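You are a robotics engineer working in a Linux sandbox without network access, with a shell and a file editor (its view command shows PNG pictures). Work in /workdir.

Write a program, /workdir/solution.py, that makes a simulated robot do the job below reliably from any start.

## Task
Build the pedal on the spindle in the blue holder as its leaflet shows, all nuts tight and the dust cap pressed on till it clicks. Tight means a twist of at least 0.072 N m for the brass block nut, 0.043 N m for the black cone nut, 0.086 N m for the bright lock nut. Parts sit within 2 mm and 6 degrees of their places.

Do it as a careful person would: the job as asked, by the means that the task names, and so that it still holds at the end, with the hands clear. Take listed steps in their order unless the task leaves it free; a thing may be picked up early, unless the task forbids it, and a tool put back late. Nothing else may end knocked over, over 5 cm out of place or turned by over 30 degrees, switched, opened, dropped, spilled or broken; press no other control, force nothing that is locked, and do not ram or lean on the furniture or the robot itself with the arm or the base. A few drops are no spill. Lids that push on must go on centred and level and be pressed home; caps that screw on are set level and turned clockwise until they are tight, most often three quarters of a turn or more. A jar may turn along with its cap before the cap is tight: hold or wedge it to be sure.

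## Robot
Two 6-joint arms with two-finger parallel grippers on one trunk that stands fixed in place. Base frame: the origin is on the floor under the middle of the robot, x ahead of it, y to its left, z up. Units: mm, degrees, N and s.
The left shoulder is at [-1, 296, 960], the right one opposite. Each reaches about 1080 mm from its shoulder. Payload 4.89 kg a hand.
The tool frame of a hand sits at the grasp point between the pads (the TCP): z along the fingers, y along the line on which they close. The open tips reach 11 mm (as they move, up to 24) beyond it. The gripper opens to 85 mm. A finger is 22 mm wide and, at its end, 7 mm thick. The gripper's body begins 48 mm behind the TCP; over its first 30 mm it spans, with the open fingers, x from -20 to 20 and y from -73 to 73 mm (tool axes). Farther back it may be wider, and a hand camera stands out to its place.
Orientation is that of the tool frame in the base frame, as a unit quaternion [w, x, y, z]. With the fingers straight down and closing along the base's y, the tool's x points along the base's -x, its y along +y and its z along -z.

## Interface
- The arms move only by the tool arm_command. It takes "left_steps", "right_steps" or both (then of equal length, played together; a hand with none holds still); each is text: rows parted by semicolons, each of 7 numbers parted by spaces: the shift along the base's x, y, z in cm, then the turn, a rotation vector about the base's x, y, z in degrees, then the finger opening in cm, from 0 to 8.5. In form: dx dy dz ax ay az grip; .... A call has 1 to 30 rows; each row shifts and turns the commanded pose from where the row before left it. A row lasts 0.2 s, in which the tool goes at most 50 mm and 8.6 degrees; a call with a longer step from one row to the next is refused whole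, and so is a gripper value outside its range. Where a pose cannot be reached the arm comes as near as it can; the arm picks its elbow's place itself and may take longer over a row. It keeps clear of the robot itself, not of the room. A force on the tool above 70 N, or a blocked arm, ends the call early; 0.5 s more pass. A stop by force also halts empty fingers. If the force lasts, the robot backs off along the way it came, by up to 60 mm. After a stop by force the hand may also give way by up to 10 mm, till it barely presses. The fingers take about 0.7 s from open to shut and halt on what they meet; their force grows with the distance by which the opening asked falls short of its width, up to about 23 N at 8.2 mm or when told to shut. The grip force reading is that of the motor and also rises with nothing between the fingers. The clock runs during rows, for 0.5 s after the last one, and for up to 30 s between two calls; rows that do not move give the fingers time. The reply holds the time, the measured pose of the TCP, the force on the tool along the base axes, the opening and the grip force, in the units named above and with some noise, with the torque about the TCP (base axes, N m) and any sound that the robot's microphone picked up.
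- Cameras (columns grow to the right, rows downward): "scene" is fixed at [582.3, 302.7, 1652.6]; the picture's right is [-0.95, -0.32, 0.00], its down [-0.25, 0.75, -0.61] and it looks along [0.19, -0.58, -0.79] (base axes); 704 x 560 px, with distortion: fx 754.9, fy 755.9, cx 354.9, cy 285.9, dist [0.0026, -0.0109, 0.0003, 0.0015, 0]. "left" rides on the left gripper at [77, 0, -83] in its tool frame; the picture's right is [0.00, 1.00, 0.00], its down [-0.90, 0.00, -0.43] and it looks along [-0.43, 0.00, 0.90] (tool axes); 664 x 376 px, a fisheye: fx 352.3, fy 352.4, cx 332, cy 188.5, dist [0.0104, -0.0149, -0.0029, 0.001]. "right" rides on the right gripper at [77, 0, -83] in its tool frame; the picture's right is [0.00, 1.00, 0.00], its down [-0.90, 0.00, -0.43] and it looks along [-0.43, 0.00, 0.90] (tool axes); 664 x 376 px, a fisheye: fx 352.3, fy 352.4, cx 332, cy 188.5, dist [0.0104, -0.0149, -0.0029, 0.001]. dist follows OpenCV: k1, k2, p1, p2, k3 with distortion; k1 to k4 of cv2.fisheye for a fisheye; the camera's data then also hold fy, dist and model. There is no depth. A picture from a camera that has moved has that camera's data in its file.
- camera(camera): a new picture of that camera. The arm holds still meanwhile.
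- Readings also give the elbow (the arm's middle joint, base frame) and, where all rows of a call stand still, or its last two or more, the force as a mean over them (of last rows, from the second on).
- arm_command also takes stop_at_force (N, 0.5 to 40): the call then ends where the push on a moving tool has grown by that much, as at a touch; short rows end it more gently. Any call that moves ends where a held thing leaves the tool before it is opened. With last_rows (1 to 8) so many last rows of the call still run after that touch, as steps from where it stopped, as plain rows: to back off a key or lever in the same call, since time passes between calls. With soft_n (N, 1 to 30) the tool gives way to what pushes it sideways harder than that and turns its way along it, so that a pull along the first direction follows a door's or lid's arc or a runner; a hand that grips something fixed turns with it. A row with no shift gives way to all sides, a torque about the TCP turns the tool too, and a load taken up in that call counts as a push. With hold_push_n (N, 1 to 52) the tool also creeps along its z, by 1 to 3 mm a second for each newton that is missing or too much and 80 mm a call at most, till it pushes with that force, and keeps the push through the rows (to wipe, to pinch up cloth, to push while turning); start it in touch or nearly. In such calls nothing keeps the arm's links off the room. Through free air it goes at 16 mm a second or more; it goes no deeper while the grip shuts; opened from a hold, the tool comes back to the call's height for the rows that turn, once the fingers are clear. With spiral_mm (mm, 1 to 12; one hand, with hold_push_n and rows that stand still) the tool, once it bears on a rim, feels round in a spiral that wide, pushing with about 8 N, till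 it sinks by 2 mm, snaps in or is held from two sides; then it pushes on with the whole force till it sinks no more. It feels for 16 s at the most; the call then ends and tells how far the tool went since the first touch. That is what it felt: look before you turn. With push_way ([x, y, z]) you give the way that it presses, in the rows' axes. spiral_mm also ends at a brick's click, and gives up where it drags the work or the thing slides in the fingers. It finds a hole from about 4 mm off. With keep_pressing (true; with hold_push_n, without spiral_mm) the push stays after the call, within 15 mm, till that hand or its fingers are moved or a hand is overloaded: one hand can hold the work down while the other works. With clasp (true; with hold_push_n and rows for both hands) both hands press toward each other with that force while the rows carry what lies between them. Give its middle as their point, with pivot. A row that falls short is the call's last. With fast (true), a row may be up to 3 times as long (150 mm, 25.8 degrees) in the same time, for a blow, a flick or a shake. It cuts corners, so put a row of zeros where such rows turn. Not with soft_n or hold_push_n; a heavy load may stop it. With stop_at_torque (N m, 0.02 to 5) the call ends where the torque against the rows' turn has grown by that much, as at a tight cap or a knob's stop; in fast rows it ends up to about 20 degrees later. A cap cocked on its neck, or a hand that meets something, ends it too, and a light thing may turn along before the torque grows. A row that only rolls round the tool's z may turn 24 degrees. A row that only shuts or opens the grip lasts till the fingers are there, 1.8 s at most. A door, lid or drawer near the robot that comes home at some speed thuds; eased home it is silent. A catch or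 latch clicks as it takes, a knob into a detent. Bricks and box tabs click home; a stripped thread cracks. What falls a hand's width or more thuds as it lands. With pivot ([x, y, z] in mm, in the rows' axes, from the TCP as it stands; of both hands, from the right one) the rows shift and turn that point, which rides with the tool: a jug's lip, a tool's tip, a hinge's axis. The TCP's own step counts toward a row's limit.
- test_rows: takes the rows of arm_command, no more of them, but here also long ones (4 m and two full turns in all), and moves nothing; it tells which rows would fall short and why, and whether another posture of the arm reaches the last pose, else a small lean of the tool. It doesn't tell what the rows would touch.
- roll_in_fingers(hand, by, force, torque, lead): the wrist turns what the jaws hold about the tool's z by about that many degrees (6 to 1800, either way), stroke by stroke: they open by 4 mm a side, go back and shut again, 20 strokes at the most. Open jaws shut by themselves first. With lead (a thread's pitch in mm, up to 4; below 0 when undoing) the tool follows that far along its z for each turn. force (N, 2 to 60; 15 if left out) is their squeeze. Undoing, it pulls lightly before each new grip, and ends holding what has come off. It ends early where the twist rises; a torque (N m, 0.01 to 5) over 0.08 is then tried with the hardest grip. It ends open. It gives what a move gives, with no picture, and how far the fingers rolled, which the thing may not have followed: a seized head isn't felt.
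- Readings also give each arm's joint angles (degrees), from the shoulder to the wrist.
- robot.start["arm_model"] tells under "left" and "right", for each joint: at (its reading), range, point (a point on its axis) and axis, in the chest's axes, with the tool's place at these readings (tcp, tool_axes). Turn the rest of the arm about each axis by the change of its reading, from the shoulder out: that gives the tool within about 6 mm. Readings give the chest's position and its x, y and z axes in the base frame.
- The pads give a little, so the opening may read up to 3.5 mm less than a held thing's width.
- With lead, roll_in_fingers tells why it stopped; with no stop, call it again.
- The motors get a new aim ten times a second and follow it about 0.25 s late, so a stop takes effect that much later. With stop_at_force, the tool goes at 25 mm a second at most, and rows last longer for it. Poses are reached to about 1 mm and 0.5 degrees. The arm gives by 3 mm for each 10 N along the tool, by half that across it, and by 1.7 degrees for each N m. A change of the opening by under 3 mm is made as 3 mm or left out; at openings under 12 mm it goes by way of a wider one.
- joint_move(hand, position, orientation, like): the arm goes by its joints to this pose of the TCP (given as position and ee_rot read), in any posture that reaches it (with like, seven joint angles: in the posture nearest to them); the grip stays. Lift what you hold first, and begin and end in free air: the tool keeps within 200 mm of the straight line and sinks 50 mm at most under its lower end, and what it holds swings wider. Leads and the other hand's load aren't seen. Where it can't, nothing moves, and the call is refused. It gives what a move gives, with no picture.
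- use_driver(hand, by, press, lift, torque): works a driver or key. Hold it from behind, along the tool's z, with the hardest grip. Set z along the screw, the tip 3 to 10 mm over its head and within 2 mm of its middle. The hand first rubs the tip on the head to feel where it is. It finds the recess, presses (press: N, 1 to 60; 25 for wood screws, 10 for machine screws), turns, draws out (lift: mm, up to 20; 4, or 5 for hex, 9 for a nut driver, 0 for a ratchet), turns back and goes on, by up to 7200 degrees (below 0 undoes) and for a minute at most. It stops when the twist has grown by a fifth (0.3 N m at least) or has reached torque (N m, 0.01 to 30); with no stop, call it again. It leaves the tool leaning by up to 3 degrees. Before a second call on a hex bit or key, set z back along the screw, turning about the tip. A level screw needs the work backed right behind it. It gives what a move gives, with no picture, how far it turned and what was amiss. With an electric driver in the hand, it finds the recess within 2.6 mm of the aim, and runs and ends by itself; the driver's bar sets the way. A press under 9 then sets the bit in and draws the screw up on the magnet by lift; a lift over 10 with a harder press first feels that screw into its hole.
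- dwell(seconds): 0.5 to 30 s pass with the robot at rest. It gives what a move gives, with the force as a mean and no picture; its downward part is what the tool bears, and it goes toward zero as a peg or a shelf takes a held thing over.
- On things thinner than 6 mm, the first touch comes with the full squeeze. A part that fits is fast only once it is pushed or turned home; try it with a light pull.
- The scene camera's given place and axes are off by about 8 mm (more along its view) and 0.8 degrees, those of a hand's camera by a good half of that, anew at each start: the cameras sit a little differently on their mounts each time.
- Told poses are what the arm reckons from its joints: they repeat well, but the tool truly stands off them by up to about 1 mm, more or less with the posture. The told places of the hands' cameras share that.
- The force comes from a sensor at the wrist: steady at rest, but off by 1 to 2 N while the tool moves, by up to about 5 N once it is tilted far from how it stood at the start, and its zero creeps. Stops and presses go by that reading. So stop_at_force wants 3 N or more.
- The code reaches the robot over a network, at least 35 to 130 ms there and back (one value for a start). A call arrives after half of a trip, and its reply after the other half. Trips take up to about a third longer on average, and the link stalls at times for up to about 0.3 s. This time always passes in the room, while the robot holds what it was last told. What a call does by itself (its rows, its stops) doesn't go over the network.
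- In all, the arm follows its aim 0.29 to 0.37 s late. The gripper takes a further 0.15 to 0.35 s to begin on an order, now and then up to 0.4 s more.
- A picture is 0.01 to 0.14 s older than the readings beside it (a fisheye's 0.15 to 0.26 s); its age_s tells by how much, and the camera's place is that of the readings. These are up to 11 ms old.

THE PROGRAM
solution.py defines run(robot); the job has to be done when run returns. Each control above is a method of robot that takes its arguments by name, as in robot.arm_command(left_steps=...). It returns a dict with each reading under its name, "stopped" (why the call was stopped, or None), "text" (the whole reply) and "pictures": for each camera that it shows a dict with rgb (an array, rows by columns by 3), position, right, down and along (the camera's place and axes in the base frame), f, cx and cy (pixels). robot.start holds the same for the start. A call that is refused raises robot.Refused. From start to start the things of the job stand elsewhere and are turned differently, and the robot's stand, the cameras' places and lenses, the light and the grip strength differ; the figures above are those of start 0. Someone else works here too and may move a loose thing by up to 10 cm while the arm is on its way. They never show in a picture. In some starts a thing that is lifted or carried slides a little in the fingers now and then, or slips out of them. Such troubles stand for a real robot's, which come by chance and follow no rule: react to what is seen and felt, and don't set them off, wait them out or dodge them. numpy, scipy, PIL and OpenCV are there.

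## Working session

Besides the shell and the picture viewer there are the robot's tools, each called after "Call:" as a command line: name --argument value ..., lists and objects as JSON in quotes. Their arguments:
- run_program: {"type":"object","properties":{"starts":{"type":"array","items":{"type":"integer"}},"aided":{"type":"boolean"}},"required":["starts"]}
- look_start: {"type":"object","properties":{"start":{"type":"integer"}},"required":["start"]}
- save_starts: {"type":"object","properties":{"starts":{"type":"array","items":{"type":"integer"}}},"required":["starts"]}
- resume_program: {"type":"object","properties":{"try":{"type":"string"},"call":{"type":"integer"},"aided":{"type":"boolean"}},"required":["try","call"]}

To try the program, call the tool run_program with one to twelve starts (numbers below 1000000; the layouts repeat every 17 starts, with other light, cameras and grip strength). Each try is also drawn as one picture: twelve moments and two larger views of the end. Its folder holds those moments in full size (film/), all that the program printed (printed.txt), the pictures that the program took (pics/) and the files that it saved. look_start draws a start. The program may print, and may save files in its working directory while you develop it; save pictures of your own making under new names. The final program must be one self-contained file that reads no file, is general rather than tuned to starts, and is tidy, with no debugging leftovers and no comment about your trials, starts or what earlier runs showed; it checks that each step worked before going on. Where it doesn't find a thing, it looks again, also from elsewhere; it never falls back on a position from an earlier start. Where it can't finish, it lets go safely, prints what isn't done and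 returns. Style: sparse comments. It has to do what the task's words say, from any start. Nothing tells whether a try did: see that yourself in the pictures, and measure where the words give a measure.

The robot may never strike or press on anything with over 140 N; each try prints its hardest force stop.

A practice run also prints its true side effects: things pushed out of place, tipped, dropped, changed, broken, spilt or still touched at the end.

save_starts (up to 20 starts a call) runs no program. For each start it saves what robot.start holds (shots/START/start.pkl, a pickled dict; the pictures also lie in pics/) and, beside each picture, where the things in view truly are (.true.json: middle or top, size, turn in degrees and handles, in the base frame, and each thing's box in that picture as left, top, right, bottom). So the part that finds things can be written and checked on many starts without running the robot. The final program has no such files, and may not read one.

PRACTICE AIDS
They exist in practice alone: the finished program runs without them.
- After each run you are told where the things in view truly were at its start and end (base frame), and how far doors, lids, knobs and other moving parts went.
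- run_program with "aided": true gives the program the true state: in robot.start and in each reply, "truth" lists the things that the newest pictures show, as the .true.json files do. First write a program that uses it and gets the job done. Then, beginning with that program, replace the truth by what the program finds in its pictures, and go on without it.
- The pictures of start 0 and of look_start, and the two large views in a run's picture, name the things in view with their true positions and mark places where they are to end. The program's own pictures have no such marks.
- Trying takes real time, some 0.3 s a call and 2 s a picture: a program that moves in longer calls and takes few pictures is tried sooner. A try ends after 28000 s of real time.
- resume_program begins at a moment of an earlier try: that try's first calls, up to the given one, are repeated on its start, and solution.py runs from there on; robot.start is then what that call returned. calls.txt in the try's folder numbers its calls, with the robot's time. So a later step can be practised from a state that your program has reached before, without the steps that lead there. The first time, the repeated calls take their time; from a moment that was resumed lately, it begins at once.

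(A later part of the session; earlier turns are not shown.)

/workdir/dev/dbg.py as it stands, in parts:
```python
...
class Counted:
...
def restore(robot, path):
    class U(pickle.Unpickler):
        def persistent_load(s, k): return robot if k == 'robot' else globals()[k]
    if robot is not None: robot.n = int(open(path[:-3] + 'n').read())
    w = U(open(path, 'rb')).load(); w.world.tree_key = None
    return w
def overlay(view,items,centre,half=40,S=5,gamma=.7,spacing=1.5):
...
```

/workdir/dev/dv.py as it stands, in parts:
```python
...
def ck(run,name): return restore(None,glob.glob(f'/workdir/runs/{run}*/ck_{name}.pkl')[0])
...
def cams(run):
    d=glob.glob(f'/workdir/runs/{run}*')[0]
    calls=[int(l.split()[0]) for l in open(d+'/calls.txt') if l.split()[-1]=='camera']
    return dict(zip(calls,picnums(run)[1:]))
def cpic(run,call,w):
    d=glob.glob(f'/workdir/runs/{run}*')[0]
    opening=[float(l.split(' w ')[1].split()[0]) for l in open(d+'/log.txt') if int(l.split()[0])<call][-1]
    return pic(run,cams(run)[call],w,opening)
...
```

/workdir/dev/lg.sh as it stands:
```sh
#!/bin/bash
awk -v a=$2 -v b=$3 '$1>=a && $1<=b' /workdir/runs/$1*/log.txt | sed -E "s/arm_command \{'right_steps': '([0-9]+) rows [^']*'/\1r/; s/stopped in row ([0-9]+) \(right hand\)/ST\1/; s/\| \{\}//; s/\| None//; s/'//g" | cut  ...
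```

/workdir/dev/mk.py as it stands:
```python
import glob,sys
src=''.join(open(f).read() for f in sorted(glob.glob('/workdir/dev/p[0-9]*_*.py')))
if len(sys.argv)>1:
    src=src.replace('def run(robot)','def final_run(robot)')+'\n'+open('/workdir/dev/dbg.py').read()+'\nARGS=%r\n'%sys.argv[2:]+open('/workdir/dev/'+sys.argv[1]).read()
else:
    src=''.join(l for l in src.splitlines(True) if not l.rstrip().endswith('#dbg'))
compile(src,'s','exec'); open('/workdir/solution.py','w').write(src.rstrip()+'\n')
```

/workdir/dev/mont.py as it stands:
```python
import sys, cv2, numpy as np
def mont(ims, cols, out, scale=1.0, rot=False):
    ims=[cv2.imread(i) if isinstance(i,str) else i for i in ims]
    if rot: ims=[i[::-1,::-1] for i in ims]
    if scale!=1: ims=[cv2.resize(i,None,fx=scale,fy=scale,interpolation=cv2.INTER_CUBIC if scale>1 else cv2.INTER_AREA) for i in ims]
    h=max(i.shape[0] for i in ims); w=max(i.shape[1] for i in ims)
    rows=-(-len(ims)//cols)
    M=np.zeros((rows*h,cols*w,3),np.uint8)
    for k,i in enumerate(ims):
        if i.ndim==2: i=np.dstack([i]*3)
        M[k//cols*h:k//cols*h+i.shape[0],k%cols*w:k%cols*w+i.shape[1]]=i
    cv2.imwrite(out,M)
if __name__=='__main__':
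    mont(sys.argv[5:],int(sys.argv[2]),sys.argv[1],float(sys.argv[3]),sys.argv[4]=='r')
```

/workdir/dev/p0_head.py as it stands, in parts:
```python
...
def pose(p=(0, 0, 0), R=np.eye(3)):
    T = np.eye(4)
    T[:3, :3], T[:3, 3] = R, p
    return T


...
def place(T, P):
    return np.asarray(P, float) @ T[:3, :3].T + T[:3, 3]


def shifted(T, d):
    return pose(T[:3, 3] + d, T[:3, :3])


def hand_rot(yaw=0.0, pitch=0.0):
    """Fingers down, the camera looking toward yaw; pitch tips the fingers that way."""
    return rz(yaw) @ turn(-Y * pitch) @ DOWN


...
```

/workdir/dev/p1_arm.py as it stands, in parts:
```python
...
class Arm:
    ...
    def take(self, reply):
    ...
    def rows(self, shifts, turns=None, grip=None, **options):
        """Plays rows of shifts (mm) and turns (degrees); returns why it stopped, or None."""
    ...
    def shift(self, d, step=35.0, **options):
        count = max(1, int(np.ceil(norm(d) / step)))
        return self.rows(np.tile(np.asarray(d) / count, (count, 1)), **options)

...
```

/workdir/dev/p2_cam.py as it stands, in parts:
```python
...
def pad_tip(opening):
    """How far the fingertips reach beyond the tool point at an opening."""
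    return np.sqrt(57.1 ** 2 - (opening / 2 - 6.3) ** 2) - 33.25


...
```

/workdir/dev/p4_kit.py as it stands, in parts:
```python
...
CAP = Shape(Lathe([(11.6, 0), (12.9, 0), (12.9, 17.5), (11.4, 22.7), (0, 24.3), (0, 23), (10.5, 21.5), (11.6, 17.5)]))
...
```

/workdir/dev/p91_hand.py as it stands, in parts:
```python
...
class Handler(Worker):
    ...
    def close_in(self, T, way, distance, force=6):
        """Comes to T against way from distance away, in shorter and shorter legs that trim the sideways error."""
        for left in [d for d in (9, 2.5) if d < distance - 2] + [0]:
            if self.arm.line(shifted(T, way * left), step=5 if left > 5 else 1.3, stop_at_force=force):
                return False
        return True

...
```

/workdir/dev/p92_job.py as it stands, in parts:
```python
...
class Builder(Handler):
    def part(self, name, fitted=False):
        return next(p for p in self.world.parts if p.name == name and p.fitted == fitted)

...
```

```bash
cd /workdir; grep -v '^\.\.\.' runs/030_start25/printed.txt | cut -c1-150 | tail -n +7; dev/lg.sh 030_start25 937 952 170
```

```text
  rod 28 [-0.32  0.75] 0.71
  lower 125.7 end 126.0 [ 0.08 -0.03] [-0.1  0.6  1. ]
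  touch [-0.49 -0.05  0.5 ] False
  press 8 [-0.39 -0.15  0.2 ] [-1.66  0.52  7.49]
  press 18 [-0.29 -0.25 -0.1 ] [-3.93  0.58 16.57]
  !! 942 ['heard: snap']
  press 30 [-0.49 -0.35 -0.7 ] [-6.82  0.7  27.93]
  press 42 [-0.59 -0.35 -0.8 ] [-9.41  0.67 40.49]
  touch [-0.29 -0.45 -0.3 ] True
  !! 947 ['heard: pop']
  seat dust cap [ 0.63 -0.65 -0.02] 0.0 0.62
CK cap call 954 1659.4
DONE cpu 10 real 167
937 1631.3 1r} -> p [725.3, -363.9, 934.0] w 0.0 F [0.2, 0.5, -0.6] M [-0.07, 0.01, -0.03]  
938 1632.9 4r, stop_at_force: 3} -> p [724.2, -364.4, 917.8] w 0.0 F [-0.3, 0.5, -0.2] M [-0.1, -0.04, -0.02]  
939 1634.6 5r, stop_at_force: 3} -> p [724.2, -364.2, 914.5] w 0.0 F [-0.2, 0.8, 0.3] M [-0.13, -0.03, -0.02] | ST5: the force on the tool changed by as much as was asked
940 1637.0 8r, hold_push_n: 8} -> p [724.3, -364.3, 914.2] w 0.0 F [-1.66, 0.52, 7.49] M [-0.1, 0.05, -0.03]  
941 1639.4 8r, hold_push_n: 18} -> p [724.4, -364.4, 913.9] w 0.0 F [-3.93, 0.58, 16.57] M [-0.12, 0.08, -0.04]  
942 1641.8 8r, hold_push_n: 30} -> p [724.2, -364.5, 913.3] w 0.0 F [-6.82, 0.7, 27.93] M [-0.09, 0.14, -0.04]  | {heard: snap}
943 1644.1 8r, hold_push_n: 42} -> p [724.1, -364.5, 913.2] w 0.0 F [-9.41, 0.67, 40.49] M [-0.11, 0.2, -0.05]  
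944 1646.1 6r} -> p [724.2, -364.5, 913.4] w 0.0 F [-4.5, 0.8, 18.7] M [-0.11, 0.08, -0.03]  
945 1647.2 2r} -> p [724.2, -364.5, 913.4] w 0.0 F [-4.5, 0.63, 18.57] M [-0.06, 0.06, -0.03]  
946 1648.5 4r, stop_at_force: 3} -> p [724.4, -364.6, 913.7] w 0.0 F [-0.3, 0.7, 3.0] M [-0.13, 0.0, -0.04] | ST3: the force on the tool changed by as much as was asked; 
947 1650.0 4r} -> p [723.5, -365.2, 952.7] w 0.0 F [-0.1, 0.5, -0.5] M [-0.1, -0.03, -0.04]  | {heard: pop}
948 1651.8 1r} -> p [723.6, -365.2, 952.7] w 59.6 F [-0.16, 0.52, -0.52] M [-0.09, -0.01, -0.05]  
949 1654.6 10r} -> p [728.5, -355.7, 965.3] w 59.6 F [0.5, 0.9, 0.0] M [-0.16, 0.05, -0.06]  
950 1655.6 1r} -> p [728.5, -355.8, 965.2] w 59.6 F [0.34, 0.82, 0.11] M [-0.12, 0.03, -0.06]  
952 1658.5 10r} -> p [733.9, -363.8, 964.9] w 59.6 F [0.1, 0.9, 0.4] M [-0.15, 0.03, -0.07]  
```

```bash
cd /workdir/dev; cat > t_b.py <<'E'
from dv import *
ims=[]
for run in ('030_start25','029_start22'):
    w=ck(run,'cap'); cap=w.part('dust cap',True)
    for c in list(cams(run))[-3:]:
        v=cpic(run,c,w); ims.append(overlay(v,[],place(w.world.holder,[0,0,130]),55,3,gamma=.45))
mont(ims,3,'/workdir/pics/m.png')
E
python t_b.py 2>&1 | tail -3; ls ../runs/030_start25/pics | tail -4; tail -3 ../runs/030_start25/calls.txt; grep -n "def picnums" -A4 dv.py
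```

```text
    opening=[float(l.split(' w ')[1].split()[0]) for l in open(d+'/log.txt') if int(l.split()[0])<call][-1]
            ~~~~~~~~~~~~~~~~~~~~~~~~~~~~~~~~~~~~~~~~~~~~~~~~~~~~~~~~~~~~~~~~~~~~~~~~~~~~~~~~~~~~~~~~~~~^^^^
IndexError: list index out of range
990_right.json
990_right.png
996_right.json
996_right.png
954 1659.5 s camera
955 1660.8 s arm_command
956 1663.3 s arm_command
75:def picnums(run): return sorted(int(os.path.basename(f).split('_')[0]) for f in glob.glob(f'/workdir/runs/{run}*/pics/*_right.png'))
76-def cams(run):
77-    d=glob.glob(f'/workdir/runs/{run}*')[0]
78-    calls=[int(l.split()[0]) for l in open(d+'/calls.txt') if l.split()[-1]=='camera']
79-    return dict(zip(calls,picnums(run)[1:]))
```

View /workdir/pics/m.png

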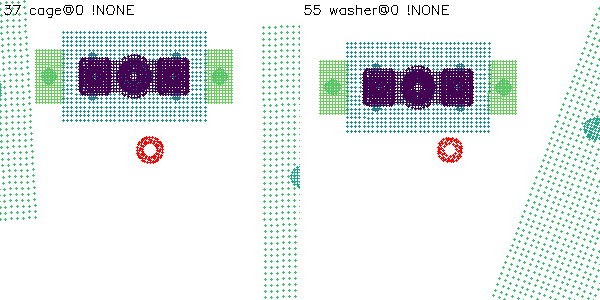

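```bash
cd /workdir/dev; sed -i "s/('030_start25','029_start22')/('029_start25','029_start20','029_start22')/; s/\[-3:\]/[-2:]/; s/mont(ims,3/mont(ims[0::2]+ims[1::2],3/" t_b.py; python t_b.py 2>&1 | tail -3; for r in 019 021 032; do :; done; for d in ../runs/027_start19 ../runs/028_start21 ../runs/028_start32 ../runs/029_start17 ../runs/029_start18 ../runs/029_start30; do echo $d $(sed -n '/== cap/,$p' $d/printed.txt | grep "touch\|press \|heard" | sed -E "s/, 'hardest[^']*'//" | cut -c1-60 | tr '\n' '|' | sed 's/  */ /g'); done
```

```text
../runs/027_start19 touch True [0.59 0.06 0.1 ]| press 8 [ 0.69 -0.04 -0.2 ] [-1.36 -0.29 7.3 ]| !! 1079 ['heard: snap', 'stops so far: 1, the hardest at 7| press 18 [ 0.49 -0.04 -0.8 ] [-3.24 -0.42 16.4 ]|
../runs/028_start21 touch True [0.08 0.3 0.3 ]| press 8 [0.38 0.1 0. ] [-0.52 -1.21 7.44]| press 18 [ 0.48 -0.1 -0.2 ] [-2.73 -1.29 16.66]| !! 1165 ['heard: snap']| press 30 [-0.12 -0. -1.5 ] [-6.39 -1.39 28.21]|
../runs/028_start32 touch True [-0.24 -0.69 0.6 ]| press 8 [-0.04 -0.79 0.2 ] [-1.69 0.05 7.43]| !! 1067 ['heard: snap']| press 18 [-0.44 -0.89 -1. ] [-4.23 -0.16 16.15]|
../runs/029_start17 !! 937 ['hardest press of base, trunk or arm so far: 60 N'| !! 938 ['hardest press of base, trunk or arm so far: 60 N'| !! 939 ['hardest press of base, trunk or arm so far: 60 N'| !! 941 ['hardest press of base, trunk or arm so far: 60 N'| !! 942 ['hardest press of base, trunk or arm so far: 60 N'| !! 944 ['hardest press of base, trunk or arm so far: 60 N'| !! 945 ['hardest press of base, trunk or arm so far: 60 N'| !! 946 ['hardest press of base, trunk or arm so far: 60 N'| !! 948 ['hardest press of base, trunk or arm so far: 60 N'| !! 949 ['hardest press of base, trunk or arm so far: 60 N'| !! 950 ['hardest press of base, trunk or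 arm so far: 60 N'| !! 951 ['hardest press of base, trunk or arm so far: 60 N'| !! 952 ['hardest press of base, trunk or arm so far: 60 N'| !! 953 ['hardest press of base, trunk or arm so far: 60 N'| !! 954 ['hardest press of base, trunk or arm so far: 60 N'| !! 955 ['hardest press of base, trunk or arm so far: 60 N'| !! 956 ['hardest press of base, trunk or arm so far: 60 N'| !! 958 ['hardest press of base, trunk or arm so far: 60 N'| !! 959 ['hardest press of base, trunk or arm so far: 60 N'| !! 960 ['hardest press of base, trunk or arm so far: 60 N'| !! 961 ['hardest press of base, trunk or arm so far: 60 N'| !! 962 ['hardest press of base, trunk or arm so far: 60 N'| !! 964 ['hardest press of base, trunk or arm so far: 60 N'| !! 965 ['hardest press of base, trunk or arm so far: 60 N'| !! 966 ['hardest press of base, trunk or arm so far: 60 N'| !! 967 ['hardest press of base, trunk or arm so far: 60 N'| !! 968 ['hardest press of base, trunk or arm so far: 60 N'| !! 969 ['hardest press of base, trunk or arm so far: 60 N'| !! 970 ['hardest press of base, trunk or arm so far: 60 N'| !! 971 ['hardest press of base, trunk or arm so far: 60 N'| touch True [-0.01 -0.03 0.5 ]| !! 972 ['hardest press of base, trunk or arm so far: 60 N'| press 8 [ 0.19 -0.13 0.3 ] [-0.38 0.26 6.96]| !! 973 ['hardest press of base, trunk or arm so far: 60 N'| press 18 [ 0.39 -0.13 -0.3 ] [-2.87 -0.08 16.63]| !! 974 ['heard: snap']| press 30 [-0.01 -0.13 -1.3 ] [-6.38 -0.94 28.11]| !! 975 ['hardest press of base, trunk or arm so far: 60 N'| !! 976 ['hardest press of base, trunk or arm so far: 60 N'| !! 977 ['hardest press of base, trunk or arm so far: 60 N'| !! 978 ['hardest press of base, trunk or arm so far: 60 N'| !! 980 ['hardest press of base, trunk or arm so far: 60 N'| !! 981 ['hardest press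 of base, trunk or arm so far: 60 N'| !! 983 ['hardest press of base, trunk or arm so far: 60 N'| !! 984 ['hardest press of base, trunk or arm so far: 60 N'|
../runs/029_start18 touch True [-0.11 0.79 0.4 ]| press 8 [0.29 0.59 0.1 ] [-1.14 -1.68 7.6 ]| press 18 [ 0.19 0.39 -0.4 ] [-3.37 -1.6 16.87]| !! 917 ['heard: snap']| press 30 [-0.51 0.39 -1.3 ] [-6.38 -1.64 27.76]|
../runs/029_start30 !! 1042 ['hardest press of base, trunk or arm so far: 73 N| !! 1043 ['hardest press of base, trunk or arm so far: 73 N| !! 1044 ['hardest press of base, trunk or arm so far: 73 N| !! 1046 ['hardest press of base, trunk or arm so far: 73 N| !! 1047 ['hardest press of base, trunk or arm so far: 73 N| !! 1049 ['hardest press of base, trunk or arm so far: 73 N| !! 1050 ['hardest press of base, trunk or arm so far: 73 N| !! 1051 ['hardest press of base, trunk or arm so far: 73 N| !! 1053 ['hardest press of base, trunk or arm so far: 73 N| !! 1054 ['hardest press of base, trunk or arm so far: 73 N| !! 1055 ['hardest press of base, trunk or arm so far: 73 N| !! 1056 ['hardest press of base, trunk or arm so far: 73 N| !! 1057 ['hardest press of base, trunk or arm so far: 73 N| !! 1058 ['hardest press of base, trunk or arm so far: 73 N| !! 1059 ['hardest press of base, trunk or arm so far: 73 N| !! 1060 ['hardest press of base, trunk or arm so far: 73 N| !! 1061 ['hardest press of base, trunk or arm so far: 73 N| !! 1063 ['hardest press of base, trunk or arm so far: 73 N| !! 1064 ['hardest press of base, trunk or arm so far: 73 N| !! 1065 ['hardest press of base, trunk or arm so far: 73 N| !! 1066 ['hardest press of base, trunk or arm so far: 73 N| !! 1067 ['hardest press of base, trunk or arm so far: 73 N| !! 1069 ['hardest press of base, trunk or arm so far: 73 N| !! 1070 ['hardest press of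 base, trunk or arm so far: 73 N| !! 1071 ['hardest press of base, trunk or arm so far: 73 N| !! 1072 ['hardest press of base, trunk or arm so far: 73 N| !! 1073 ['hardest press of base, trunk or arm so far: 73 N| !! 1074 ['hardest press of base, trunk or arm so far: 73 N| !! 1075 ['hardest press of base, trunk or arm so far: 73 N| touch True [-0.35 -0.09 0.3 ]| !! 1076 ['hardest press of base, trunk or arm so far: 73 N| press 8 [-0.25 -0.09 -0. ] [-0.8 -0.58 7.25]| !! 1077 ['hardest press of base, trunk or arm so far: 73 N| press 18 [-0.15 -0.19 -0.3 ] [-2.67 -0.82 16.29]| !! 1078 ['heard: snap']| press 30 [-0.65 -0.19 -1.5 ] [-5.58 -1.48 27.9 ]| !! 1079 ['hardest press of base, trunk or arm so far: 73 N| !! 1080 ['hardest press of base, trunk or arm so far: 73 N| !! 1081 ['hardest press of base, trunk or arm so far: 73 N| !! 1082 ['hardest press of base, trunk or arm so far: 73 N| !! 1084 ['hardest press of base, trunk or arm so far: 73 N| !! 1085 ['hardest press of base, trunk or arm so far: 73 N| !! 1087 ['hardest press of base, trunk or arm so far: 73 N| !! 1088 ['hardest press of base, trunk or arm so far: 73 N|
```

View /workdir/pics/m.png

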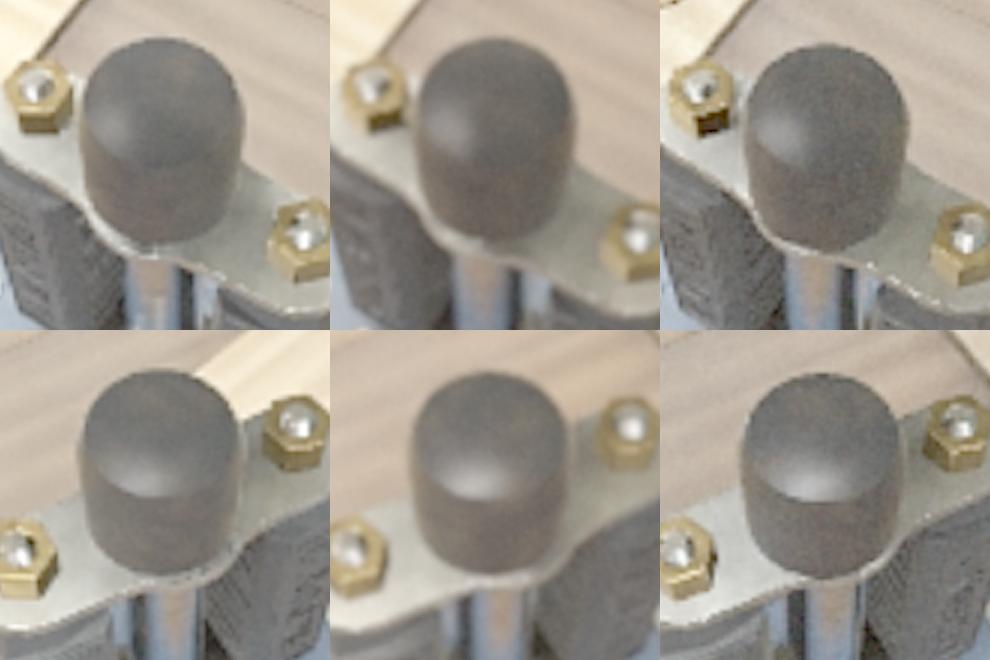

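```bash
cd /workdir/dev; cat > x5.py <<'E'
def run(robot):
    robot=Counted(robot,limit=80)
    w=restore(robot,glob.glob('/workdir/runs/030_start25/ck_cap.pkl')[0]); arm=w.arm; arm.take(robot.start); arm.grip=0; arm.clicked=False
    cap=w.part('dust cap',True); T=pose(cap.T[:3,3]+Z*(CAP.size[2]+pad_tip(0)),hand_rot(90))
    rep=lambda s: print(s,arm.p-T[:3,3],arm.force,arm.clicked)
    w.close_in(shifted(T,-5*Z),Z,24,3); rep('touch')
    for f in (8,18,30): arm.rows(np.zeros((8,3)),hold_push_n=f); rep('press %d'%f)
    for d in ([-1,0],[-1,0],[-1,0],[1,0],[1,0],[0,1],[0,1],[0,-2],[0,-1],[0,-1],[0,2],[1.5,0],[1.5,0],[-2,0]):
        arm.rows(np.tile([d[0]/3,d[1]/3,0],(3,1)),hold_push_n=30); rep('move %s'%d)
    arm.shift(30*Z,step=3); rep('up')
    w.close_in(shifted(T,-5*Z),Z,20,3); rep('touch'); arm.shift(30*Z,step=5); rep('up')
    print('.'*1500)
E
python mk.py x5.py x
```

```text
(no output)
```

Call:
resume_program --try "030_start25" --call 937

```text
start 25: the program ran to its end; ended at 1669 s after 23 calls; force stops 0; side effects: none; picture: runs/031_start25/film.png
truly, at the start (base frame, mm): dust seal middle [634.0, -627.0, 759.0], turned -77.0 degrees; ball cage middle [619.0, -563.0, 759.0], turned -77.0 degrees; ball cage middle [726.0, -472.0, 759.0], turned -77.0 degrees; pedal cup middle [695.0, -613.0, 762.0], turned -77.0 degrees; pedal cup middle [680.0, -549.0, 758.0], turned -77.0 degrees; pedal cage frame middle [679.0, -301.0, 764.0], turned -128.0 degrees; chrome barrel middle [701.0, -246.0, 792.0], turned -90.0 degrees; tread block middle [837.0, -318.0, 781.0], turned -170.0 degrees; tread block middle [936.0, -104.0, 752.0], turned -81.0 degrees; outer end plate middle [772.0, -150.0, 759.0], turned -90.0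 degrees; spindle washer middle [755.0, -599.0, 758.0], turned -77.0 degrees; brass block nut middle [647.0, -119.0, 761.0], turned -90.0 degrees; brass block nut middle [646.0, -179.0, 761.0], turned -90.0 degrees; black cone nut middle [741.0, -535.0, 761.0], turned -77.0 degrees; bright lock nut middle [816.0, -575.0, 760.0], turned -77.0 degrees; black dust cap middle [770.0, -274.0, 761.0], turned -164.0 degrees
truly, at the end (base frame, mm): pedal cup middle [725.0, -365.0, 860.0], turned -76.0 degrees; pedal cage frame middle [725.0, -365.0, 824.0], turned 88.0 degrees; chrome barrel middle [725.0, -365.0, 820.0], turned -93.0 degrees; tread block middle [726.0, -339.0, 820.0], turned -94.0 degrees; tread block middle [725.0, -391.0, 820.0], turned 87.0 degrees; outer end plate middle [725.0, -365.0, 862.0], turned -94.0 degrees; brass block nut middle [726.0, -339.0, 868.0], turned 65.0 degrees; brass block nut middle [724.0, -391.0, 868.0], turned -108.0 degrees; black cone nut middle [725.0, -365.0, 871.0], turned -90.0 degrees; bright lock nut middle [725.0, -365.0, 880.0], turned -75.0 degrees; black dust cap middle [725.0, -365.0, 878.0], turned -165.0 degrees; block board middle [746.0, -185.0, 754.0], turned -90.0 degrees; bearing board middle [711.0, -542.0, 750.0], turned -77.0 degrees; pedal leaflet middle [1001.0, -400.0, 873.0], turned -93.0 degrees; scrap tray middle [775.0, -8.0, 761.0], turned -90.0 degrees; pulley middle [655.0, 30.0, 761.0], turned -90.0 degrees
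eard: snap']
press 30 [-0.09 -0.55 -0.6 ] [-5.4   0.23 27.74] True
move [-1, 0] [-0.19 -0.55 -0.6 ] [-3.8  0.1 28.6] True
move [-1, 0] [-0.19 -0.65 -0.7 ] [-0.7 -1.  28.2] True
move [-1, 0] [-0.39 -0.65 -0.8 ] [ 2.8  0.4 29.3] True
move [1, 0] [-0.29 -0.65 -0.8 ] [-1.8 -1.1 32. ] True
move [1, 0] [-0.19 -0.65 -0.8 ] [-4.6 -0.1 30.3] True
move [0, 1] [-0.09 -0.55 -0.8 ] [-5.8 -2.3 30.5] True
move [0, 1] [-0.19 -0.55 -0.8 ] [-4.1 -5.1 30.8] True
move [0, -2] [-0.19 -0.65 -0.8 ] [-4.8 -0.1 30.6] True
move [0, -1] [-0.19 -0.65 -0.8 ] [-3.6  1.9 30.4] True
move [0, -1] [-0.09 -0.75 -0.8 ] [-5.4  4.9 30.4] True
move [0, 2] [-0.19 -0.65 -0.8 ] [-4.8  0.1 30.6] True
move [1.5, 0] [-0.09 -0.65 -0.8 ] [-7.4  0.7 31. ] True
move [1.5, 0] [ 0.11 -0.65 -0.8 ] [-11.   -1.1  31.9] True
move [-2, 0] [ 0.01 -0.65 -0.8 ] [-7.3  0.6 29. ] True
  !! 974 ['heard: pop']
up [-0.69 -0.45 15.1 ] [-0.2  0.4 -0.7] False
touch [0.41 0.45 0.7 ] [-0.7  0.8  0.9] False
up [ 0.31  0.45 30.4 ] [-0.5  0.9 -0.9] False
.........................................................................................................................................................................................................................................................................................................................................................................................................................................................................................................................................................................................................................................................................................................................................................................................................................................................................................................................................................................................................................................................................................................................................................................................................................................................................................................................................................................................................................................................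...................................................................................................
```

```bash
cd /workdir; ls; ls dev; wc -l dev/p*_*.py
```

```text
dev
pics
runs
shots
solution.py
start0
base.py
cache
dbg.py
dv.py
ed.py
ex1.py
ex2.py
ex3.py
ex4.py
ex5.py
ex6.py
lg.sh
mk.py
mont.py
old
p0_head.py
p1_arm.py
p2_cam.py
p3_shapes.py
p4_kit.py
p5_scene.py
p6_loose.py
p7_world.py
p90_look.py
p91_hand.py
p92_job.py
sm.sh
t3.py
t_a.py
t_b.py
t_cal.py
t_cal2.py
t_chg.py
t_col.py
t_fing.py
t_geo.py
t_geo2.py
t_hull.py
t_kin.py
t_leaf.py
t_loose.py
t_map.py
t_mc.py
t_plan.py
t_scene.py
t_tip.py
t_tip2.py
t_wall.py
t_why.py
x1.py
x2.py
x3.py
x4.py
x5.py
   117 dev/p0_head.py
   127 dev/p1_arm.py
   157 dev/p2_cam.py
   283 dev/p3_shapes.py
    56 dev/p4_kit.py
   104 dev/p5_scene.py
   174 dev/p6_loose.py
   105 dev/p7_world.py
   275 dev/p90_look.py
   371 dev/p91_hand.py
   446 dev/p92_job.py
  2215 total
```

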